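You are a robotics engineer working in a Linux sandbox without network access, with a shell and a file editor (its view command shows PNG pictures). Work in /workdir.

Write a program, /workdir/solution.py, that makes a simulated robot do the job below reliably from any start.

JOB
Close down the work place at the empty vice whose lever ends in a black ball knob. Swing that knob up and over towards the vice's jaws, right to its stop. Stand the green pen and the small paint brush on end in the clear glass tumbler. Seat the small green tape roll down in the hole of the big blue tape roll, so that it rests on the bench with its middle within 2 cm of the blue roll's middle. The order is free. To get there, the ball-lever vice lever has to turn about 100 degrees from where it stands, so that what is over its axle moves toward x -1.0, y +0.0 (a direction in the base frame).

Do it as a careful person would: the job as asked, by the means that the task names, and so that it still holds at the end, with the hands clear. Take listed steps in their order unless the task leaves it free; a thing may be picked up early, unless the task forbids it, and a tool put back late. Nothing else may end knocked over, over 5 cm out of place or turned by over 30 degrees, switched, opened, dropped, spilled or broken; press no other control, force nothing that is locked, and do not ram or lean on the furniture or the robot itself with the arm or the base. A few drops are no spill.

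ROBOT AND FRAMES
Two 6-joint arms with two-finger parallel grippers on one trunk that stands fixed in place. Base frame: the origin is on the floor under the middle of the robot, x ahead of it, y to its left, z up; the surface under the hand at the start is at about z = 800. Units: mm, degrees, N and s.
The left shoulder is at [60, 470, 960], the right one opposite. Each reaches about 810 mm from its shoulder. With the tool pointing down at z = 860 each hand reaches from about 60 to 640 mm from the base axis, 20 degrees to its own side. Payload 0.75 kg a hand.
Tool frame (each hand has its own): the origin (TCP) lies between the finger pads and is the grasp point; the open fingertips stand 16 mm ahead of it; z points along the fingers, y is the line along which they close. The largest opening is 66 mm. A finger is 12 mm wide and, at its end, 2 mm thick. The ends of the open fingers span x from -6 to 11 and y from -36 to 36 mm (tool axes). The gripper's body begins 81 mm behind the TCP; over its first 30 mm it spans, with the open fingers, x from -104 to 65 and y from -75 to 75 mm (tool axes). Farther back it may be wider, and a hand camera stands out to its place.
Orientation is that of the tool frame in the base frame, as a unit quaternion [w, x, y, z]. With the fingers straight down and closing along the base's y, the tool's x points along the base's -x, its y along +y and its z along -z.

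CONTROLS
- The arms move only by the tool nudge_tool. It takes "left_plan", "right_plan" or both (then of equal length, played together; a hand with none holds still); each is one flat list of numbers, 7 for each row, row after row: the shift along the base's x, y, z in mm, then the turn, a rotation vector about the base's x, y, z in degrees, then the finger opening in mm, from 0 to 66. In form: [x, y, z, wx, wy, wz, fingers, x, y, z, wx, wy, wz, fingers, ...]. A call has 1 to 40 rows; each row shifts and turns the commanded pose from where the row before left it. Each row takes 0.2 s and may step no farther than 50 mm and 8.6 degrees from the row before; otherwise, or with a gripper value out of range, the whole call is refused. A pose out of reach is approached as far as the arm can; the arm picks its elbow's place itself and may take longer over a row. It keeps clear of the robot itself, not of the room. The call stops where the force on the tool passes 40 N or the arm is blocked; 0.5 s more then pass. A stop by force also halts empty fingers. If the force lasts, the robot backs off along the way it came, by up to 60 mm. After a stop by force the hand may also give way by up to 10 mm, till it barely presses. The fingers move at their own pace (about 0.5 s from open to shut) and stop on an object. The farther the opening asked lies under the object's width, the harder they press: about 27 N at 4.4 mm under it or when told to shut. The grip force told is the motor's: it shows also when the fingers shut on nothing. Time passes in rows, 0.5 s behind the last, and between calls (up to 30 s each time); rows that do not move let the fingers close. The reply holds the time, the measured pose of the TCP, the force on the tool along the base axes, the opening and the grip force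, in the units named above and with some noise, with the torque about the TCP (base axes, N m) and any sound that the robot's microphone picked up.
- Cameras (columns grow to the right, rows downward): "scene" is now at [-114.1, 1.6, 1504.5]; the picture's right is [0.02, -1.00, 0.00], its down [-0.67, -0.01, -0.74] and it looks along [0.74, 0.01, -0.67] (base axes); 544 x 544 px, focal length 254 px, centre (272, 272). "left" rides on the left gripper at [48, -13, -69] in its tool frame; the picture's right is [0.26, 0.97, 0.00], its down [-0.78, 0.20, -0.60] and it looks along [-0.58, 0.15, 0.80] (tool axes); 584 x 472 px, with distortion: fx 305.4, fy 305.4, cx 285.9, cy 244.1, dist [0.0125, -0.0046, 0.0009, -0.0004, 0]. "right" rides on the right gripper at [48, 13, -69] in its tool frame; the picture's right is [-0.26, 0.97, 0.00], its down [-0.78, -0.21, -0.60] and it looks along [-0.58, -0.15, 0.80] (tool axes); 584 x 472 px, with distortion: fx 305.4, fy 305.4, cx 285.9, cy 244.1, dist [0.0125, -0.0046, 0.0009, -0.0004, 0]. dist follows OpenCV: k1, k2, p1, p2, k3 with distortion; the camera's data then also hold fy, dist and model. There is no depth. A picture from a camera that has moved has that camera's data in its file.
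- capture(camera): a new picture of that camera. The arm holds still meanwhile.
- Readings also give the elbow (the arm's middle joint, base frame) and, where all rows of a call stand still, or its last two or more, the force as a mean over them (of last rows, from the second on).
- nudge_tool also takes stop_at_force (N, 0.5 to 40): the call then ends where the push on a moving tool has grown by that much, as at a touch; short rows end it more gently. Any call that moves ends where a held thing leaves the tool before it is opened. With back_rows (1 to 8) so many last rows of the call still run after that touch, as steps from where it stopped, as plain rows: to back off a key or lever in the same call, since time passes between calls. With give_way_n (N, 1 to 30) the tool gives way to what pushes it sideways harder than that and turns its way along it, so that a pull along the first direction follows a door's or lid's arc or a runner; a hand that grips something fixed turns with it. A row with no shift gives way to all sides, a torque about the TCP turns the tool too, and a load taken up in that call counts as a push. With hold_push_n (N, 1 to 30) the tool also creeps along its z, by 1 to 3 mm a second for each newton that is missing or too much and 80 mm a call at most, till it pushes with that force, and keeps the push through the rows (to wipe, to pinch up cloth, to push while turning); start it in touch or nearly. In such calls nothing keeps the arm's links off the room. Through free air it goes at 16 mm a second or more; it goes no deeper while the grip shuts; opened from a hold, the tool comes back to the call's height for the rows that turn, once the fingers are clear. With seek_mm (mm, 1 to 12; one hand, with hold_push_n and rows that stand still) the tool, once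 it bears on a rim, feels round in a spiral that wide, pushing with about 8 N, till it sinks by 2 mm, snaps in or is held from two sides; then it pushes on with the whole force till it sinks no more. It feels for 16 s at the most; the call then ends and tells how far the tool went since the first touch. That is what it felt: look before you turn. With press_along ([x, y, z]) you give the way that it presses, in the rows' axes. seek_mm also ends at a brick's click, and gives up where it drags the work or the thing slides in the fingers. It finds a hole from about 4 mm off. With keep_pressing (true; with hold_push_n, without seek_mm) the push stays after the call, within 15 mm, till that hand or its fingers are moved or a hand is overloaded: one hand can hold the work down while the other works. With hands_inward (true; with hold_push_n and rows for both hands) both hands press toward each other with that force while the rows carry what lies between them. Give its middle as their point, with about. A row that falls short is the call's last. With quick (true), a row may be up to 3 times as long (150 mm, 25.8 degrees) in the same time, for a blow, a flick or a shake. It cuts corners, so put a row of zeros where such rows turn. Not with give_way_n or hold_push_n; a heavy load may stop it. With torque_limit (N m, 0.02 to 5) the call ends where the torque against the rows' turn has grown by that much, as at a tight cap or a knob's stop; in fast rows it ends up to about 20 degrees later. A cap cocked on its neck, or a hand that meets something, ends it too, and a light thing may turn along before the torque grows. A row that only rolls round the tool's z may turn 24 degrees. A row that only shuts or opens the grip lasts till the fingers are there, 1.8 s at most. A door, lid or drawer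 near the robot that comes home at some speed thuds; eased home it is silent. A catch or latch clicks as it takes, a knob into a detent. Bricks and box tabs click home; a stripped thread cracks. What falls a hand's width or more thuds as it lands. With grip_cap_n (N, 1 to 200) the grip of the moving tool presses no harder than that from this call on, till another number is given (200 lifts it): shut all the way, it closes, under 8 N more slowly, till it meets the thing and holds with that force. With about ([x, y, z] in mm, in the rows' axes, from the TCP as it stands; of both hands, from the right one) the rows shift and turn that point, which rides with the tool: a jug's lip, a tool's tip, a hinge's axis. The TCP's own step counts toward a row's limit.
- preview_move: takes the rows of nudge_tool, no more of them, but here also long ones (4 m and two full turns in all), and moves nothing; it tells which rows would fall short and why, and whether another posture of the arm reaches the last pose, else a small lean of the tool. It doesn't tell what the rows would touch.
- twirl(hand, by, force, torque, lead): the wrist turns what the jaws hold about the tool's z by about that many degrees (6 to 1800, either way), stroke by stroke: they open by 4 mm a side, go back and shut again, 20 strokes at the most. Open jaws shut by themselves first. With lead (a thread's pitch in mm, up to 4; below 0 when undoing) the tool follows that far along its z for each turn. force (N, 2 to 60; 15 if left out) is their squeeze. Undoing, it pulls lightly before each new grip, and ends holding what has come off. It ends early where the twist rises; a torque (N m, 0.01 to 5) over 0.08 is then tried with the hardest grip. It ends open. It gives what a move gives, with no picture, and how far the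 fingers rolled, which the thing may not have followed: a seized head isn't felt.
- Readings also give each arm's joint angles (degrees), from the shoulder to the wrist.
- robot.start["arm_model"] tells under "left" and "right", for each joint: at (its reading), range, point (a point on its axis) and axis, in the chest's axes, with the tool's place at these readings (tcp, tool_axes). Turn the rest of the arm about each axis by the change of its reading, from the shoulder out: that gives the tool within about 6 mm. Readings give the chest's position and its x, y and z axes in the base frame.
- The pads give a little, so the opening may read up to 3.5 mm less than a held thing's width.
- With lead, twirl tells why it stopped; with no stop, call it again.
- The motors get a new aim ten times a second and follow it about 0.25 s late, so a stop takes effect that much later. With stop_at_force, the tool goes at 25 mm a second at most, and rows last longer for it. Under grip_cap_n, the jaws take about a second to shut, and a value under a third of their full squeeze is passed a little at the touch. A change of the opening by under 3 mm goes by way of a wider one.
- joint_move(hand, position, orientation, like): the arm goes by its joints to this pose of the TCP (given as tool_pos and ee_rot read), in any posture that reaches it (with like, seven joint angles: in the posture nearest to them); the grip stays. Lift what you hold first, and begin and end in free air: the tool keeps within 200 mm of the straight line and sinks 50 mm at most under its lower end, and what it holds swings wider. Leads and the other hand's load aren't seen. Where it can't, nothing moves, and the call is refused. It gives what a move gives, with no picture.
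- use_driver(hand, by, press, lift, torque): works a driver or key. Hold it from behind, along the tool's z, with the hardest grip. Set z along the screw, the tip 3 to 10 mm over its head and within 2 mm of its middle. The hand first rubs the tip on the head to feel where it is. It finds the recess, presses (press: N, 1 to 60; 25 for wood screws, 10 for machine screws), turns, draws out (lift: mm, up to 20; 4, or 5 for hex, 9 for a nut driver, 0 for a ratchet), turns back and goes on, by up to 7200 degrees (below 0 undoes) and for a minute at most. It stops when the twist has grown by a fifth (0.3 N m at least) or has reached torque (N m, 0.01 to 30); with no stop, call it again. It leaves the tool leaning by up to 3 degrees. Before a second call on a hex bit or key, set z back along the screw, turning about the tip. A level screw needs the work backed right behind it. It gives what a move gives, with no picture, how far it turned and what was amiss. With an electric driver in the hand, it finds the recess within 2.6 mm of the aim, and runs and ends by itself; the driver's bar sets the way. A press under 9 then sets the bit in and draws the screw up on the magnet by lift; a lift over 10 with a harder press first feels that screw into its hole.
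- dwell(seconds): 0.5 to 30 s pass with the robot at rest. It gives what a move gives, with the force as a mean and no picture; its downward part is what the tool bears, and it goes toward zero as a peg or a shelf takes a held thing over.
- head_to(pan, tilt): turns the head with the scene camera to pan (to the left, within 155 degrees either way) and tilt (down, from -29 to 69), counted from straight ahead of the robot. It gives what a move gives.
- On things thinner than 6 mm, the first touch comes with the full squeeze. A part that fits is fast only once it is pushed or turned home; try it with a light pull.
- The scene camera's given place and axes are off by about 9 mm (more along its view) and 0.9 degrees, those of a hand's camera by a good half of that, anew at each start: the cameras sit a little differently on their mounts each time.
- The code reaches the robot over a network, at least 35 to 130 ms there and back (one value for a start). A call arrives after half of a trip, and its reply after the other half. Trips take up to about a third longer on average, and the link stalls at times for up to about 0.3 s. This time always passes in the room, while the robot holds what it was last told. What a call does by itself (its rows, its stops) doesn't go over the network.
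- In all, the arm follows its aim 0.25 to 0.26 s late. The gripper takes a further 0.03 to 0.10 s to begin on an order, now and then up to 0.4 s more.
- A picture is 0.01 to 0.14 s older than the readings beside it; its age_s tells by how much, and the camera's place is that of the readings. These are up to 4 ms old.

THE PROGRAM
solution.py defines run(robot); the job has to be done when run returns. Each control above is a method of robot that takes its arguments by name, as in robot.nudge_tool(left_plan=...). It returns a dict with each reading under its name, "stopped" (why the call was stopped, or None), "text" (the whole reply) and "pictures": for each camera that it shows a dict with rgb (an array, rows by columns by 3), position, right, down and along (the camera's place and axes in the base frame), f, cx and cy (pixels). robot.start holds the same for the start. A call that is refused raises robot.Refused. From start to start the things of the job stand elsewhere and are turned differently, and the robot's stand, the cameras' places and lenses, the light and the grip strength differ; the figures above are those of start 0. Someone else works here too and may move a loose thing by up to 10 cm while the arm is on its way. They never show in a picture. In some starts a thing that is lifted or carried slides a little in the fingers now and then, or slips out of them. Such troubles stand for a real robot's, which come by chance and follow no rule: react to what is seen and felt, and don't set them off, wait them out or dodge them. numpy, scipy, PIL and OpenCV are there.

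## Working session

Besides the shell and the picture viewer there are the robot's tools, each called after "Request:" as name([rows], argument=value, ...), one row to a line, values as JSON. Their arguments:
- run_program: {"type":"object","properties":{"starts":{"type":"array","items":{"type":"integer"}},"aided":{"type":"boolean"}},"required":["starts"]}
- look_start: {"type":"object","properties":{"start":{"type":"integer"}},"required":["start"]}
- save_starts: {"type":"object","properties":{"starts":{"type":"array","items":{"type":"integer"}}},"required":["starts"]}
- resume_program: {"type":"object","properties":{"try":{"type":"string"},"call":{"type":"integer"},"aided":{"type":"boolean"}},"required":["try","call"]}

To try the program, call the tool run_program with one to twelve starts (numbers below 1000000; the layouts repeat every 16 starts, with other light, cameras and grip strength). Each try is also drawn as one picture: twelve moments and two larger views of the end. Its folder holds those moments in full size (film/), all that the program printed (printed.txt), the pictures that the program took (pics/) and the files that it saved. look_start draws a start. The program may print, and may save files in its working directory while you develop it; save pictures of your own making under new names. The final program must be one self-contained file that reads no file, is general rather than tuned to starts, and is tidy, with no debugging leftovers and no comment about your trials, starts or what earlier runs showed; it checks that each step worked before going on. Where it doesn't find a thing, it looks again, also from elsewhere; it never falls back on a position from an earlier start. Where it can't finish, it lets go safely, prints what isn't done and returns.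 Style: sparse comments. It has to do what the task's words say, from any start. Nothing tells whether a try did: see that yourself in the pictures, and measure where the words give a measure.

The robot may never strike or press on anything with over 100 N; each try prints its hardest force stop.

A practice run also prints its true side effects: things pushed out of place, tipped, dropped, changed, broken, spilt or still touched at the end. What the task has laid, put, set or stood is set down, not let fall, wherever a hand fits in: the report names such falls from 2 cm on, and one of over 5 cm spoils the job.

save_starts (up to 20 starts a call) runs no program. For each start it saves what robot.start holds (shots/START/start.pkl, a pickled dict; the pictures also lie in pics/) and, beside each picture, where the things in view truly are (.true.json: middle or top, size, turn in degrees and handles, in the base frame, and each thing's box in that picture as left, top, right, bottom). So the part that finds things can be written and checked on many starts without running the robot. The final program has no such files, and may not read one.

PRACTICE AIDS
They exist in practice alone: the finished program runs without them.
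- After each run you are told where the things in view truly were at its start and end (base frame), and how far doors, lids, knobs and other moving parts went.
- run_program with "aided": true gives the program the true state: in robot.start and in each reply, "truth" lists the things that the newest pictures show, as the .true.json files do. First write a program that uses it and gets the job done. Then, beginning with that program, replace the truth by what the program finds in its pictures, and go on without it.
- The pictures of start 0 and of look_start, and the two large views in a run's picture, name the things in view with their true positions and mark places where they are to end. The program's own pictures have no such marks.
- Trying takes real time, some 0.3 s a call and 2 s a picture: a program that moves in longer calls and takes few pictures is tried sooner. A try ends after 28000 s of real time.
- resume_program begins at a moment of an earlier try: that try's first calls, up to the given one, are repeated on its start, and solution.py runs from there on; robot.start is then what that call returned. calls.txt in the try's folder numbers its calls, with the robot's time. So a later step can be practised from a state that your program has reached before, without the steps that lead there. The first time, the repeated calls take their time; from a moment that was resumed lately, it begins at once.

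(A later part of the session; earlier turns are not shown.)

Request:
run_program(starts=[22,23,24,25,26,27,28,32,33,36], aided=false)

```text
start 22: the program ran to its end; ended at 388 s after 219 calls; force stops 0; side effects: none; picture: runs/024_start22/film.png
truly, at the start (base frame, mm): ball-lever vice lever middle [620.0, 113.0, 924.0], turned to 100.0 degrees (shut 0.0, open 100.0); green pen middle [456.0, -143.0, 804.0], turned -69.0 degrees; tumbler middle [294.0, -15.0, 846.0], turned 39.0 degrees; paint brush middle [296.0, -332.0, 806.0], turned -66.0 degrees; insulating tape middle [249.0, 363.0, 809.0], turned -179.0 degrees; slotted stator middle [391.0, -610.0, 908.0], turned -117.0 degrees; ball-lever vice jaw middle [433.0, 113.0, 879.0], slid to -12.0 (shut -14.0, open 2.0); slotted stator middle [395.0, -610.0, 836.0], turned -170.0 degrees; masking tape middle [343.0, 250.0, 812.0], turned -180.0 degrees; insulation slip middle [394.0, 165.0, 800.0], turned 170.0 degrees; wound stator middle [478.0, 408.0, 898.0], turned -179.0 degrees; wound stator middle [434.0, 409.0, 861.0], turned 179.0 degrees; wound stator middle [522.0, 409.0, 935.0], turned 91.0 degrees; wound stator middle [390.0, 408.0, 824.0], turned -89.0 degrees; copper coil hank middle [585.0, -380.0, 833.0], turned 175.0 degrees; wound stator middle [566.0, 408.0, 972.0], turned -90.0 degrees
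truly, at the end (base frame, mm): ball-lever vice lever middle [526.0, 113.0, 925.0], turned to -6.0 degrees (shut 0.0, open 100.0); green pen middle [298.0, -5.0, 866.0], turned -96.0 degrees; tumbler middle [294.0, -15.0, 846.0], turned 39.0 degrees; paint brush middle [319.0, 0.0, 886.0], turned -149.0 degrees; insulating tape middle [340.0, 249.0, 809.0], turned -150.0 degrees; slotted stator middle [391.0, -610.0, 908.0], turned -117.0 degrees; wound stator middle [471.0, 500.0, 898.0], turned -88.0 degrees; wound stator middle [514.0, 500.0, 935.0], turned 179.0 degrees; wound stator middle [427.0, 499.0, 861.0], turned -91.0 degrees; wound stator middle [478.0, 408.0, 898.0], turned -179.0 degrees; wound stator middle [434.0, 409.0, 861.0], turned 179.0 degrees; wound stator middle [522.0, 409.0, 935.0], turned 91.0 degrees; wound stator middle [558.0, 500.0, 972.0], turned -92.0 degrees; wound stator middle [383.0, 500.0, 824.0], turned -90.0 degrees; wound stator middle [390.0, 408.0, 824.0], turned -89.0 degrees; wound stator middle [566.0, 408.0, 972.0], turned -90.0 degrees
truly, parts that move: ball-lever vice lever turns from 0 (shut) to 100 (open) degrees: 100 at the start, -6 to 100 on the way, -6 at the end; ball-lever vice jaw slides from -14 (shut) to 2 (open) mm: -12 at the start, -12 to 0.7 on the way, 0.7 at the end; spray trigger turns from 0 (shut) to 20 (open) degrees: -0 at the start, -0 to -0 on the way, -0 at the end
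The work place is closed down.

start 23: the program did not end by itself; ended at 74 s after 53 calls; force stops 0; side effects: none; picture: runs/024_start23/film.png
truly, at the start (base frame, mm): ball-lever vice lever middle [620.0, 113.0, 924.0], turned to 100.0 degrees (shut 0.0, open 100.0); green pen middle [371.0, -144.0, 804.0], turned -15.0 degrees; tumbler middle [419.0, -40.0, 846.0], turned -33.0 degrees; paint brush middle [285.0, -234.0, 806.0], turned 23.0 degrees; insulating tape middle [257.0, 450.0, 809.0], turned -171.0 degrees; ball-lever vice jaw middle [433.0, 113.0, 879.0], slid to -12.0 (shut -14.0, open 2.0); masking tape middle [329.0, 255.0, 812.0], turned -180.0 degrees; insulation slip middle [394.0, 165.0, 800.0], turned 170.0 degrees; wound stator middle [478.0, 408.0, 898.0], turned -179.0 degrees; wound stator middle [522.0, 409.0, 935.0], turned 91.0 degrees; wound stator middle [434.0, 409.0, 861.0], turned 179.0 degrees; wound stator middle [566.0, 408.0, 972.0], turned -90.0 degrees; wound stator middle [390.0, 408.0, 824.0], turned -89.0 degrees; insulation slip middle [509.0, -36.0, 800.0], turned 160.0 degrees; wound stator middle [522.0, 409.0, 861.0], turned 178.0 degrees; wound stator middle [566.0, 407.0, 898.0], turned 90.0 degrees
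truly, at the end (base frame, mm): ball-lever vice lever middle [620.0, 113.0, 924.0], turned to 100.0 degrees (shut 0.0, open 100.0); green pen middle [371.0, -144.0, 804.0], turned -15.0 degrees; tumbler middle [419.0, -40.0, 846.0], turned -33.0 degrees; paint brush middle [285.0, -234.0, 806.0], turned 23.0 degrees; insulating tape middle [257.0, 450.0, 809.0], turned -171.0 degrees; slotted stator middle [391.0, -610.0, 908.0], turned -117.0 degrees; slotted stator middle [395.0, -610.0, 836.0], turned -170.0 degrees; wound stator middle [471.0, 500.0, 898.0], turned -88.0 degrees; wound stator middle [514.0, 500.0, 935.0], turned 179.0 degrees; wound stator middle [427.0, 499.0, 861.0], turned -91.0 degrees; wound stator middle [478.0, 408.0, 898.0], turned -179.0 degrees; wound stator middle [434.0, 409.0, 861.0], turned 179.0 degrees; wound stator middle [522.0, 409.0, 935.0], turned 91.0 degrees; wound stator middle [558.0, 500.0, 972.0], turned -92.0 degrees; wound stator middle [383.0, 500.0, 824.0], turned -90.0 degrees; copper coil hank middle [585.0, -380.0, 833.0], turned 175.0 degrees
truly, parts that move: ball-lever vice lever turns from 0 (shut) to 100 (open) degrees: 100 at the start, 100 to 100 on the way, 100 at the end; ball-lever vice jaw slides from -14 (shut) to 2 (open) mm: -12 at the start, -12 to -12 on the way, -12 at the end

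start 24: the program ran to its end; ended at 426 s after 226 calls; force stops 0; side effects: none; picture: runs/024_start24/film.png
truly, at the start (base frame, mm): ball-lever vice lever middle [620.0, 113.0, 924.0], turned to 100.0 degrees (shut 0.0, open 100.0); green pen middle [420.0, -131.0, 804.0], turned -92.0 degrees; tumbler middle [305.0, 39.0, 846.0], turned -109.0 degrees; paint brush middle [323.0, -364.0, 806.0], turned 173.0 degrees; insulating tape middle [247.0, 363.0, 809.0], turned 53.0 degrees; ball-lever vice jaw middle [433.0, 113.0, 879.0], slid to -12.0 (shut -14.0, open 2.0); bare core middle [511.0, 736.0, 908.0], turned -167.0 degrees; slot tamper middle [387.0, 719.0, 802.0], turned -90.0 degrees; bare core middle [524.0, 639.0, 908.0], turned -104.0 degrees; wound stator middle [427.0, 499.0, 861.0], turned -91.0 degrees; wound stator middle [471.0, 500.0, 898.0], turned -88.0 degrees; bare core middle [511.0, 737.0, 877.0], turned -110.0 degrees; wound stator middle [383.0, 500.0, 824.0], turned -90.0 degrees; insulation slip middle [411.0, 587.0, 800.0], turned -155.0 degrees; bare core middle [522.0, 638.0, 877.0], turned -170.0 degrees; wound stator middle [514.0, 500.0, 935.0], turned 179.0 degrees
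truly, at the end (base frame, mm): ball-lever vice lever middle [526.0, 113.0, 925.0], turned to -6.0 degrees (shut 0.0, open 100.0); green pen middle [276.0, 37.0, 876.0], turned 122.0 degrees; tumbler middle [305.0, 39.0, 846.0], turned -108.0 degrees; paint brush middle [291.0, 52.0, 876.0], turned -40.0 degrees; insulating tape middle [385.0, 251.0, 809.0], turned 99.0 degrees; slotted stator middle [391.0, -610.0, 908.0], turned -117.0 degrees; wound stator middle [471.0, 500.0, 898.0], turned -88.0 degrees; wound stator middle [514.0, 500.0, 935.0], turned 179.0 degrees; wound stator middle [427.0, 499.0, 861.0], turned -91.0 degrees; wound stator middle [478.0, 408.0, 898.0], turned -179.0 degrees; wound stator middle [434.0, 409.0, 861.0], turned 179.0 degrees; wound stator middle [522.0, 409.0, 935.0], turned 91.0 degrees; wound stator middle [558.0, 500.0, 972.0], turned -92.0 degrees; wound stator middle [383.0, 500.0, 824.0], turned -90.0 degrees; wound stator middle [390.0, 408.0, 824.0], turned -89.0 degrees; wound stator middle [566.0, 408.0, 972.0], turned -90.0 degrees
truly, parts that move: ball-lever vice lever turns from 0 (shut) to 100 (open) degrees: 100 at the start, -6 to 100 on the way, -6 at the end; ball-lever vice jaw slides from -14 (shut) to 2 (open) mm: -12 at the start, -12 to 0.7 on the way, 0.7 at the end; red-grip vice lever turns from 0 (shut) to 100 (open) degrees: -0.8 at the start, -0.8 to -0.8 on the way, -0.8 at the end; spray trigger turns from 0 (shut) to 20 (open) degrees: -0 at the start, -0 to -0 on the way, -0 at the end
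The work place is closed down.

start 25: the program ran to its end; ended at 416 s after 224 calls; force stops 0; side effects: none; picture: runs/024_start25/film.png
truly, at the start (base frame, mm): ball-lever vice lever middle [620.0, 213.0, 924.0], turned to 100.0 degrees (shut 0.0, open 100.0); green pen middle [351.0, -97.0, 804.0], turned 11.0 degrees; tumbler middle [412.0, 28.0, 846.0], turned 86.0 degrees; paint brush middle [388.0, -240.0, 806.0], turned -61.0 degrees; insulating tape middle [259.0, 446.0, 809.0], turned 97.0 degrees; slotted stator middle [391.0, -510.0, 908.0], turned -117.0 degrees; ball-lever vice jaw middle [433.0, 213.0, 879.0], slid to -12.0 (shut -14.0, open 2.0); slotted stator middle [395.0, -510.0, 836.0], turned -170.0 degrees; insulation slip middle [394.0, 265.0, 800.0], turned 170.0 degrees; masking tape middle [406.0, 349.0, 812.0], turned -180.0 degrees; wound stator middle [478.0, 508.0, 898.0], turned -179.0 degrees; wound stator middle [522.0, 509.0, 935.0], turned 91.0 degrees; wound stator middle [434.0, 509.0, 861.0], turned 179.0 degrees
truly, at the end (base frame, mm): ball-lever vice lever middle [526.0, 213.0, 925.0], turned to -6.0 degrees (shut 0.0, open 100.0); green pen middle [417.0, 53.0, 872.0], turned -165.0 degrees; tumbler middle [412.0, 28.0, 846.0], turned 86.0 degrees; paint brush middle [430.0, 34.0, 876.0], turned -161.0 degrees; insulating tape middle [403.0, 348.0, 809.0], turned 138.0 degrees; slotted stator middle [391.0, -510.0, 908.0], turned -117.0 degrees; wound stator middle [478.0, 508.0, 898.0], turned -179.0 degrees; wound stator middle [434.0, 509.0, 861.0], turned 179.0 degrees; wound stator middle [522.0, 509.0, 935.0], turned 91.0 degrees; slotted stator middle [395.0, -510.0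, 836.0], turned -170.0 degrees; wound stator middle [471.0, 600.0, 898.0], turned -88.0 degrees; wound stator middle [390.0, 508.0, 824.0], turned -89.0 degrees; wound stator middle [566.0, 508.0, 972.0], turned -90.0 degrees; wound stator middle [514.0, 600.0, 935.0], turned 179.0 degrees; wound stator middle [427.0, 599.0, 861.0], turned -91.0 degrees; wound stator middle [558.0, 600.0, 972.0], turned -92.0 degrees
truly, parts that move: ball-lever vice lever turns from 0 (shut) to 100 (open) degrees: 100 at the start, -6 to 100 on the way, -6 at the end; ball-lever vice jaw slides from -14 (shut) to 2 (open) mm: -12 at the start, -12 to 0.7 on the way, 0.7 at the end; spray trigger turns from 0 (shut) to 20 (open) degrees: -0 at the start, -0 to -0 on the way, -0 at the end; red-grip vice lever turns from 0 (shut) to 100 (open) degrees: -0.8 at the start, -0.8 to -0.8 on the way, -0.8 at the end
The work place is closed down.

start 26: the program ran to its end; ended at 416 s after 235 calls; force stops 0; side effects: none; picture: runs/024_start26/film.png
truly, at the start (base frame, mm): ball-lever vice lever middle [620.0, -87.0, 924.0], turned to 100.0 degrees (shut 0.0, open 100.0); green pen middle [416.0, -280.0, 804.0], turned 133.0 degrees; tumbler middle [306.0, -276.0, 846.0], turned -8.0 degrees; paint brush middle [305.0, -470.0, 806.0], turned 170.0 degrees; insulating tape middle [242.0, 296.0, 809.0], turned -101.0 degrees; bare core middle [512.0, 536.0, 908.0], turned -167.0 degrees; bare core middle [524.0, 439.0, 908.0], turned -104.0 degrees; ball-lever vice jaw middle [432.0, -87.0, 879.0], slid to -12.0 (shut -14.0, open 2.0); wound stator middle [514.0, 300.0, 935.0], turned 179.0 degrees; wound stator middle [471.0, 300.0, 898.0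], turned -88.0 degrees; bare core middle [512.0, 537.0, 877.0], turned -110.0 degrees; bare core middle [522.0, 437.0, 877.0], turned -170.0 degrees; wound stator middle [558.0, 300.0, 972.0], turned -92.0 degrees; wound stator middle [427.0, 299.0, 861.0], turned -91.0 degrees; slot tamper middle [388.0, 519.0, 802.0], turned -90.0 degrees; bare core middle [602.0, 520.0, 939.0], turned -115.0 degrees
truly, at the end (base frame, mm): ball-lever vice lever middle [526.0, -87.0, 925.0], turned to -6.0 degrees (shut 0.0, open 100.0); green pen middle [311.0, -303.0, 874.0], turned 167.0 degrees; tumbler middle [306.0, -276.0, 846.0], turned -8.0 degrees; paint brush middle [322.0, -287.0, 876.0], turned 147.0 degrees; insulating tape middle [403.0, 51.0, 809.0], turned -106.0 degrees; bare core middle [512.0, 536.0, 908.0], turned -167.0 degrees; bare core middle [524.0, 439.0, 908.0], turned -104.0 degrees; slot tamper middle [388.0, 519.0, 802.0], turned -90.0 degrees; wound stator middle [471.0, 300.0, 898.0], turned -88.0 degrees; bare core middle [512.0, 537.0, 877.0], turned -110.0 degrees; wound stator middle [514.0, 300.0, 935.0], turned 179.0 degrees; wound stator middle [427.0, 299.0, 861.0], turned -91.0 degrees; bare core middle [522.0, 437.0, 877.0], turned -170.0 degrees; wound stator middle [558.0, 300.0, 972.0], turned -92.0 degrees; wound stator middle [383.0, 299.0, 824.0], turned -90.0 degrees; insulation slip middle [411.0, 386.0, 800.0], turned -155.0 degrees
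truly, parts that move: ball-lever vice lever turns from 0 (shut) to 100 (open) degrees: 100 at the start, -6 to 100 on the way, -6 at the end; ball-lever vice jaw slides from -14 (shut) to 2 (open) mm: -12 at the start, -12 to 0.7 on the way, 0.7 at the end; red-grip vice lever turns from 0 (shut) to 100 (open) degrees: -0.8 at the start, -0.8 to -0.8 on the way, -0.8 at the end; spray trigger turns from 0 (shut) to 20 (open) degrees: -0 at the start, -0 to -0 on the way, -0 at the end; red-grip vice jaw slides from -14 (shut) to 2 (open) mm: 0.1 at the start, 0.1 to 0.1 on the way, 0.1 at the end
the green roll has moved
The work place is closed down.

start 27: the program did not end by itself; ended at 73 s after 53 calls; force stops 0; side effects: none; picture: runs/024_start27/film.png
truly, at the start (base frame, mm): ball-lever vice lever middle [620.0, -87.0, 924.0], turned to 100.0 degrees (shut 0.0, open 100.0); green pen middle [270.0, -371.0, 804.0], turned -4.0 degrees; tumbler middle [336.0, -168.0, 846.0], turned 65.0 degrees; paint brush middle [334.0, -474.0, 806.0], turned 168.0 degrees; insulating tape middle [283.0, 206.0, 809.0], turned -172.0 degrees; bare core middle [511.0, 536.0, 908.0], turned -167.0 degrees; bare core middle [524.0, 439.0, 908.0], turned -104.0 degrees; ball-lever vice jaw middle [433.0, -87.0, 879.0], slid to -12.0 (shut -14.0, open 2.0); wound stator middle [514.0, 300.0, 935.0], turned 179.0 degrees; wound stator middle [471.0, 300.0, 898.0], turned -88.0 degrees; bare core middle [511.0, 537.0, 877.0], turned -110.0 degrees; bare core middle [522.0, 438.0, 877.0], turned -170.0 degrees; wound stator middle [558.0, 300.0, 972.0], turned -92.0 degrees; wound stator middle [427.0, 299.0, 861.0], turned -91.0 degrees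; slot tamper middle [387.0, 519.0, 802.0], turned -90.0 degrees; bare core middle [601.0, 520.0, 939.0], turned -115.0 degrees
truly, at the end (base frame, mm): ball-lever vice lever middle [620.0, -87.0, 924.0], turned to 100.0 degrees (shut 0.0, open 100.0); green pen middle [270.0, -371.0, 804.0], turned -4.0 degrees; tumbler middle [336.0, -168.0, 846.0], turned 65.0 degrees; paint brush middle [334.0, -474.0, 806.0], turned 168.0 degrees; insulating tape middle [283.0, 206.0, 809.0], turned -172.0 degrees; bare core middle [511.0, 536.0, 908.0], turned -167.0 degrees; insulation slip middle [543.0, -339.0, 800.0], turned -160.0 degrees; bare core middle [524.0, 439.0, 908.0], turned -104.0 degrees; insulation slip middle [509.0, -236.0, 800.0], turned 160.0 degrees; slot tamper middle [387.0, 519.0, 802.0], turned -90.0 degrees; insulation slip middle [575.0, -408.0, 800.0], turned -120.0 degrees; bare core middle [511.0, 537.0, 877.0], turned -110.0 degrees; wound stator middle [471.0, 300.0, 898.0], turned -88.0 degrees; wound stator middle [514.0, 300.0, 935.0], turned 179.0 degrees; wound stator middle [427.0, 299.0, 861.0], turned -91.0 degrees; bare core middle [522.0, 438.0, 877.0], turned -170.0 degrees
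truly, parts that move: ball-lever vice lever turns from 0 (shut) to 100 (open) degrees: 100 at the start, 100 to 100 on the way, 100 at the end; ball-lever vice jaw slides from -14 (shut) to 2 (open) mm: -12 at the start, -12 to -12 on the way, -12 at the end

start 28: the program ran to its end; ended at 441 s after 243 calls; force stops 0; side effects: none; picture: runs/024_start28/film.png
truly, at the start (base frame, mm): ball-lever vice lever middle [620.0, -87.0, 924.0], turned to 100.0 degrees (shut 0.0, open 100.0); green pen middle [391.0, -452.0, 804.0], turned 61.0 degrees; tumbler middle [366.0, -154.0, 846.0], turned 136.0 degrees; paint brush middle [280.0, -450.0, 806.0], turned -108.0 degrees; insulating tape middle [283.0, 254.0, 809.0], turned -99.0 degrees; bare core middle [512.0, 536.0, 908.0], turned -167.0 degrees; bare core middle [524.0, 439.0, 908.0], turned -104.0 degrees; ball-lever vice jaw middle [432.0, -87.0, 879.0], slid to -12.0 (shut -14.0, open 2.0); wound stator middle [514.0, 300.0, 935.0], turned 179.0 degrees; wound stator middle [471.0, 300.0, 898.0], turned -88.0 degrees; bare core middle [512.0, 537.0, 877.0], turned -110.0 degrees; bare core middle [522.0, 437.0, 877.0], turned -170.0 degrees; wound stator middle [558.0, 300.0, 972.0], turned -92.0 degrees; wound stator middle [427.0, 299.0, 861.0], turned -91.0 degrees; slot tamper middle [388.0, 519.0, 802.0], turned -90.0 degrees; bare core middle [602.0, 520.0, 939.0], turned -115.0 degrees
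truly, at the end (base frame, mm): ball-lever vice lever middle [526.0, -87.0, 925.0], turned to -6.0 degrees (shut 0.0, open 100.0); green pen middle [381.0, -136.0, 872.0], turned -68.0 degrees; tumbler middle [366.0, -154.0, 846.0], turned 136.0 degrees; paint brush middle [359.0, -134.0, 877.0], turned -83.0 degrees; insulating tape middle [436.0, 65.0, 809.0], turned -43.0 degrees; bare core middle [512.0, 536.0, 908.0], turned -167.0 degrees; bare core middle [524.0, 439.0, 908.0], turned -104.0 degrees; slot tamper middle [388.0, 519.0, 802.0], turned -90.0 degrees; wound stator middle [471.0, 300.0, 898.0], turned -88.0 degrees; bare core middle [512.0, 537.0, 877.0], turned -110.0 degrees; wound stator middle [514.0, 300.0, 935.0], turned 179.0 degrees; wound stator middle [427.0, 299.0, 861.0], turned -91.0 degrees; bare core middle [522.0, 437.0, 877.0], turned -170.0 degrees; wound stator middle [558.0, 300.0, 972.0], turned -92.0 degrees; wound stator middle [383.0, 299.0, 824.0], turned -90.0 degrees; insulation slip middle [411.0, 386.0, 800.0], turned -155.0 degrees
truly, parts that move: ball-lever vice lever turns from 0 (shut) to 100 (open) degrees: 100 at the start, -6 to 100 on the way, -6 at the end; ball-lever vice jaw slides from -14 (shut) to 2 (open) mm: -12 at the start, -12 to 0.7 on the way, 0.7 at the end; red-grip vice lever turns from 0 (shut) to 100 (open) degrees: -0.8 at the start, -0.8 to -0.8 on the way, -0.8 at the end; spray trigger turns from 0 (shut) to 20 (open) degrees: -0 at the start, -0 to -0 on the way, -0 at the end; red-grip vice jaw slides from -14 (shut) to 2 (open) mm: 0.1 at the start, 0.1 to 0.1 on the way, 0.1 at the end
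the green roll has moved
The work place is closed down.

start 32: the program ran to its end; ended at 422 s after 236 calls; force stops 0; side effects: none; picture: runs/024_start32/film.png
truly, at the start (base frame, mm): ball-lever vice lever middle [620.0, 113.0, 924.0], turned to 100.0 degrees (shut 0.0, open 100.0); green pen middle [420.0, -163.0, 804.0], turned 174.0 degrees; tumbler middle [423.0, -9.0, 846.0], turned 10.0 degrees; paint brush middle [245.0, -313.0, 806.0], turned -104.0 degrees; insulating tape middle [290.0, 371.0, 809.0], turned -49.0 degrees; slotted stator middle [391.0, -610.0, 908.0], turned -117.0 degrees; ball-lever vice jaw middle [433.0, 113.0, 879.0], slid to -12.0 (shut -14.0, open 2.0); slotted stator middle [395.0, -610.0, 836.0], turned -170.0 degrees; insulation slip middle [394.0, 165.0, 800.0], turned 170.0 degrees; masking tape middle [422.0, 290.0, 812.0], turned -180.0 degrees; wound stator middle [478.0, 408.0, 898.0], turned -179.0 degrees; wound stator middle [434.0, 409.0, 861.0], turned 179.0 degrees; wound stator middle [522.0, 409.0, 935.0], turned 91.0 degrees; copper coil hank middle [585.0, -380.0, 833.0], turned 175.0 degrees; wound stator middle [390.0, 408.0, 824.0], turned -89.0 degrees
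truly, at the end (base frame, mm): ball-lever vice lever middle [526.0, 113.0, 925.0], turned to -6.0 degrees (shut 0.0, open 100.0); green pen middle [416.0, 1.0, 866.0], turned -72.0 degrees; tumbler middle [423.0, -9.0, 846.0], turned 10.0 degrees; paint brush middle [451.0, -1.0, 887.0], turned -165.0 degrees; insulating tape middle [425.0, 291.0, 809.0], turned 9.0 degrees; slotted stator middle [391.0, -610.0, 908.0], turned -117.0 degrees; wound stator middle [471.0, 500.0, 898.0], turned -88.0 degrees; wound stator middle [514.0, 500.0, 935.0], turned 179.0 degrees; wound stator middle [427.0, 499.0, 861.0], turned -91.0 degrees; wound stator middle [478.0, 408.0, 898.0], turned -179.0 degrees; wound stator middle [434.0, 409.0, 861.0], turned 179.0 degrees; wound stator middle [522.0, 409.0, 935.0], turned 91.0 degrees; wound stator middle [558.0, 500.0, 972.0], turned -92.0 degrees; wound stator middle [383.0, 500.0, 824.0], turned -90.0 degrees; wound stator middle [390.0, 408.0, 824.0], turned -89.0 degrees; wound stator middle [566.0, 408.0, 972.0], turned -90.0 degrees
truly, parts that move: ball-lever vice lever turns from 0 (shut) to 100 (open) degrees: 100 at the start, -6 to 100 on the way, -6 at the end; ball-lever vice jaw slides from -14 (shut) to 2 (open) mm: -12 at the start, -12 to 0.7 on the way, 0.7 at the end; spray trigger turns from 0 (shut) to 20 (open) degrees: -0 at the start, -0 to -0 on the way, -0 at the end; red-grip vice lever turns from 0 (shut) to 100 (open) degrees: -0.8 at the start, -0.8 to -0.8 on the way, -0.8 at the end
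The work place is closed down.

start 33: the program did not end by itself; ended at 74 s after 53 calls; force stops 0; side effects: none; picture: runs/024_start33/film.png
truly, at the start (base frame, mm): ball-lever vice lever middle [620.0, 113.0, 924.0], turned to 100.0 degrees (shut 0.0, open 100.0); green pen middle [414.0, -138.0, 804.0], turned -136.0 degrees; tumbler middle [295.0, -107.0, 846.0], turned 64.0 degrees; paint brush middle [357.0, -306.0, 806.0], turned 27.0 degrees; insulating tape middle [300.0, 316.0, 809.0], turned 7.0 degrees; ball-lever vice jaw middle [433.0, 113.0, 879.0], slid to -12.0 (shut -14.0, open 2.0); masking tape middle [283.0, 203.0, 812.0], turned 180.0 degrees; insulation slip middle [394.0, 165.0, 800.0], turned 170.0 degrees; wound stator middle [478.0, 408.0, 898.0], turned -179.0 degrees; insulation slip middle [509.0, -36.0, 800.0], turned 160.0 degrees; wound stator middle [434.0, 409.0, 861.0], turned 179.0 degrees; wound stator middle [522.0, 408.0, 935.0], turned 91.0 degrees; wound stator middle [390.0, 408.0, 824.0], turned -89.0 degrees; wound stator middle [566.0, 408.0, 972.0], turned -90.0 degrees
truly, at the end (base frame, mm): ball-lever vice lever middle [620.0, 113.0, 924.0], turned to 100.0 degrees (shut 0.0, open 100.0); green pen middle [414.0, -138.0, 804.0], turned -136.0 degrees; tumbler middle [295.0, -107.0, 846.0], turned 64.0 degrees; paint brush middle [357.0, -306.0, 806.0], turned 27.0 degrees; insulating tape middle [300.0, 316.0, 809.0], turned 7.0 degrees; slotted stator middle [391.0, -610.0, 908.0], turned -117.0 degrees; wound stator middle [471.0, 500.0, 898.0], turned -88.0 degrees; wound stator middle [514.0, 500.0, 935.0], turned 179.0 degrees; slotted stator middle [394.0,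 -610.0, 836.0], turned -170.0 degrees; wound stator middle [427.0, 499.0, 861.0], turned -91.0 degrees; wound stator middle [478.0, 408.0, 898.0], turned -179.0 degrees; wound stator middle [434.0, 409.0, 861.0], turned 179.0 degrees; wound stator middle [522.0, 408.0, 935.0], turned 91.0 degrees; wound stator middle [558.0, 500.0, 972.0], turned -92.0 degrees; wound stator middle [383.0, 499.0, 824.0], turned -90.0 degrees; wound stator middle [390.0, 408.0, 824.0], turned -89.0 degrees
truly, parts that move: ball-lever vice lever turns from 0 (shut) to 100 (open) degrees: 100 at the start, 100 to 100 on the way, 100 at the end; ball-lever vice jaw slides from -14 (shut) to 2 (open) mm: -12 at the start, -12 to -12 on the way, -12 at the end

start 36: the program ran to its end; ended at 487 s after 273 calls; force stops 0; side effects: none; picture: runs/024_start36/film.png
truly, at the start (base frame, mm): ball-lever vice lever middle [620.0, 113.0, 924.0], turned to 100.0 degrees (shut 0.0, open 100.0); green pen middle [443.0, -132.0, 804.0], turned 45.0 degrees; tumbler middle [312.0, -7.0, 846.0], turned 59.0 degrees; paint brush middle [263.0, -316.0, 806.0], turned -90.0 degrees; insulating tape middle [261.0, 397.0, 809.0], turned 166.0 degrees; ball-lever vice jaw middle [433.0, 113.0, 879.0], slid to -12.0 (shut -14.0, open 2.0); insulation slip middle [394.0, 165.0, 800.0], turned 170.0 degrees; masking tape middle [425.0, 253.0, 812.0], turned -180.0 degrees; wound stator middle [522.0, 409.0, 935.0], turned 91.0 degrees; wound stator middle [478.0, 408.0, 898.0], turned -179.0 degrees; wound stator middle [566.0, 408.0, 972.0], turned -90.0 degrees; wound stator middle [434.0, 409.0, 861.0], turned 179.0 degrees; wound stator middle [390.0, 408.0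, 824.0], turned -89.0 degrees; insulation slip middle [509.0, -36.0, 800.0], turned 160.0 degrees; wound stator middle [522.0, 409.0, 861.0], turned 178.0 degrees; wound stator middle [566.0, 407.0, 898.0], turned 90.0 degrees
truly, at the end (base frame, mm): ball-lever vice lever middle [526.0, 113.0, 925.0], turned to -6.0 degrees (shut 0.0, open 100.0); green pen middle [315.0, 8.0, 869.0], turned 46.0 degrees; tumbler middle [312.0, -7.0, 846.0], turned 59.0 degrees; paint brush middle [338.0, 6.0, 886.0], turned -153.0 degrees; insulating tape middle [422.0, 250.0, 809.0], turned -167.0 degrees; slotted stator middle [391.0, -610.0, 908.0], turned -117.0 degrees; wound stator middle [471.0, 500.0, 898.0], turned -88.0 degrees; wound stator middle [514.0, 500.0, 935.0], turned 179.0 degrees; wound stator middle [427.0, 499.0, 861.0], turned -91.0 degrees; wound stator middle [478.0, 408.0, 898.0], turned -179.0 degrees; wound stator middle [434.0, 409.0, 861.0], turned 179.0 degrees; wound stator middle [522.0, 409.0, 935.0], turned 91.0 degrees; wound stator middle [558.0, 500.0, 972.0], turned -92.0 degrees; wound stator middle [383.0, 500.0, 824.0], turned -90.0 degrees; wound stator middle [390.0, 408.0, 824.0], turned -89.0 degrees; wound stator middle [566.0, 408.0, 972.0], turned -90.0 degrees
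truly, parts that move: ball-lever vice lever turns from 0 (shut) to 100 (open) degrees: 100 at the start, -6 to 100 on the way, -6 at the end; ball-lever vice jaw slides from -14 (shut) to 2 (open) mm: -12 at the start, -12 to 0.7 on the way, 0.7 at the end; red-grip vice lever turns from 0 (shut) to 100 (open) degrees: -0.8 at the start, -0.8 to -0.8 on the way, -0.8 at the end; spray trigger turns from 0 (shut) to 20 (open) degrees: -0 at the start, -0 to -0 on the way, -0 at the end
the green roll has moved
no free way for the arm
no free way for the arm
no free way for the arm
no free way for the arm
no free way for the arm
no free way for the arm
no free way for the arm
no free way for the arm
no free way for the arm
The work place is closed down.
```

```bash
cd /workdir; for s in 23 27 33; do echo == $s; ls -la runs/024_start$s | head -12; cat runs/024_start$s/printed.txt | tail -5; tail -3 runs/024_start$s/dbg.txt | cut -c1-150; tail -2 runs/024_start$s/calls.txt | cut -c1-150; done; free -m; cat /sys/fs/cgroup/memory.max /sys/fs/cgroup/memory.peak /sys/fs/cgroup/memory.events 2>/dev/null; df -h /workdir | tail -1; ps aux --sort=-rss | head -5 | cut -c1-160
```

```text
== 23
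total 1136
drwxr-xr-x  4 agent agent    4096 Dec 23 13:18 .
drwxr-xr-x 76 agent agent    4096 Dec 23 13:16 ..
-rw-r--r--  1 agent agent    1018 Jan  1  1970 calls.txt
-rw-r--r--  1 agent agent       0 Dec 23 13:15 dbg.txt
drwxr-xr-x  2 agent agent    4096 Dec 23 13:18 film
-rw-r--r--  1 agent agent 1064755 Jan  1  1970 film.png
drwxr-xr-x  2 agent agent    4096 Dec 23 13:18 pics
-rw-r--r--  1 agent agent       0 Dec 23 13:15 printed.txt
-rw-r--r--  1 agent agent   76258 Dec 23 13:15 solution.py
52 74.0 s nudge_tool
53 74.0 s capture
== 27
total 1136
drwxr-xr-x  4 agent agent    4096 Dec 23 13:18 .
drwxr-xr-x 76 agent agent    4096 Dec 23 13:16 ..
-rw-r--r--  1 agent agent    1018 Jan  1  1970 calls.txt
-rw-r--r--  1 agent agent     139 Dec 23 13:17 dbg.txt
drwxr-xr-x  2 agent agent    4096 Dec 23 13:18 film
-rw-r--r--  1 agent agent 1060659 Jan  1  1970 film.png
drwxr-xr-x  2 agent agent    4096 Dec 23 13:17 pics
-rw-r--r--  1 agent agent       0 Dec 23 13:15 printed.txt
-rw-r--r--  1 agent agent   76258 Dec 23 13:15 solution.py
 53 search  -> <green roll [282.3 208.7 820.3] ax[100   0   0] s0.93>
 53 search  -> <blue roll [344.1  55.8 824.7] ax[100   0   0] s0.77>
52 73.0 s nudge_tool
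53 73.1 s capture
== 33
total 1156
drwxr-xr-x  4 agent agent    4096 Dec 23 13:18 .
drwxr-xr-x 76 agent agent    4096 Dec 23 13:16 ..
-rw-r--r--  1 agent agent    1018 Jan  1  1970 calls.txt
-rw-r--r--  1 agent agent     412 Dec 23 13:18 dbg.txt
drwxr-xr-x  2 agent agent    4096 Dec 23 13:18 film
-rw-r--r--  1 agent agent 1080585 Jan  1  1970 film.png
drwxr-xr-x  2 agent agent    4096 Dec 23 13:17 pics
-rw-r--r--  1 agent agent       0 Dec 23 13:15 printed.txt
-rw-r--r--  1 agent agent   76258 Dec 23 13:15 solution.py
 53 search  -> <brush [ 342.7 -313.   806.7] ax[89 46  0] s0.79>
 53 search  -> <pen [ 425.6 -127.8  803.6] ax[-72 -70   0] s0.94>
 53 search  -> <ball knob [ 737.8  122.6 1005. ] ax[100   0   0] s0.66>
52 74.0 s nudge_tool
53 74.1 s capture
               total        used        free      shared  buff/cache   available
Mem:            3984         291        3777          13          78        3692
Swap:              0           0           0
/dev/vda        252G  3.7G   78G   5% /
USER       PID %CPU %MEM    VSZ   RSS TTY      STAT START   TIME COMMAND
root         1  0.3  0.3  65756 13412 ?        S<Ll 06:02   1:34 /process_api --firecracker-init --addr 0.0.0.0:2024 --max-ws-buffer-size 32768 --block-local-co
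agent     6389  0.0  0.1   7112  4212 ?        R    13:53   0:00 ps aux --sort=-rss
agent     6391  0.0  0.0   7696  3420 ?        S    13:53   0:00 cut -c1-160
```

```bash
cd /workdir && grep -n "RAISED" runs/024_start36/dbg.txt | cut -c1-110; n=$(grep -n "no free way" runs/024_start36/dbg.txt | head -1 | cut -d: -f1); sed -n "$((n-14)),$((n+6))p" runs/024_start36/dbg.txt | cut -c1-150
```

```text
19: 68 confirm RAISED Trouble('the green roll has moved')
20: 68 pick RAISED Trouble('the green roll has moved')
48: 98 place RAISED Trouble('no free way for the arm')
49: 98 place RAISED Trouble('no free way for the arm')
50: 98 place RAISED Trouble('no free way for the arm')
51: 98 place RAISED Trouble('no free way for the arm')
52: 98 place RAISED Trouble('no free way for the arm')
53: 98 place RAISED Trouble('no free way for the arm')
54: 98 place RAISED Trouble('no free way for the arm')
55: 98 place RAISED Trouble('no free way for the arm')
56: 98 place RAISED Trouble('no free way for the arm')
 87 search  -> <green roll [276.5 483.2 819.9] ax[100   0   0] s0.97>
 87 picking  -> (left [288.4 503.8 826.4] # 0.00)
 88   move l [288. 502. 866.] err [-0.4 -1.4 -0.5] dq [ 3  0  2  1 -1  1] F [2 1 7] o 29.0 t 158.8
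 89 confirm  -> <green roll [273.6 485.8 819.9] ax[100   0   0] s0.86>
 90   move l [287. 507. 833.] err [ 1.1  1.1 -0.2] dq [-2  3 -3  0  0 -3] F [ 3 -1  9] o 29.0 t 160.7
 91   move l [285. 506. 833.] err [-0.4 -0.9 -0.6] dq [ 0  1  1  4 -1 -5] F [13  3 -5] o 29.0 t 162.1
 92   move l [286. 505. 835.] err [ 0.9 -1.   1.2] dq [ 2 -4  1  1 -1  5] F [ 1  1 -9] o 29.0 t 163.4
 93   move l [286. 507. 834.] err [1.  0.6 0.6] dq [-2 -2  0  2 -3 -6] F [-8 -3  4] o 29.0 t 164.9
 94   move l [286. 506. 833.] err [ 0.9 -0.6 -0.1] dq [ 2  0  0  0 -2 -1] F [-4  1  6] o 29.0 t 166.3
 95   move l [285. 506. 826.] err [-0.2 -0.6 -0.5] dq [0 1 0 2 0 1] F [ 2 -1  8] o 29.0 t 167.7
 96   squeeze (0,) o 12.6 gf 33.1 shift [-0.2  0.   0. ]
 97   move l [284. 505. 864.] err [-1.1 -0.6 -1.6] dq [ 0  4  0  2  1 -2] F [  0   2 -13] o 12.5 t 171.3
 98 check_load  -> <green roll [ 0.4 24.   6. ] ax[ 87 -50  -1] s0.79>
 98 pick (green roll) -> left
 98 place RAISED Trouble('no free way for the arm')
 98 place RAISED Trouble('no free way for the arm')
 98 place RAISED Trouble('no free way for the arm')
 98 place RAISED Trouble('no free way for the arm')
 98 place RAISED Trouble('no free way for the arm')
 98 place RAISED Trouble('no free way for the arm')
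 98 place RAISED Trouble('no free way for the arm')
```

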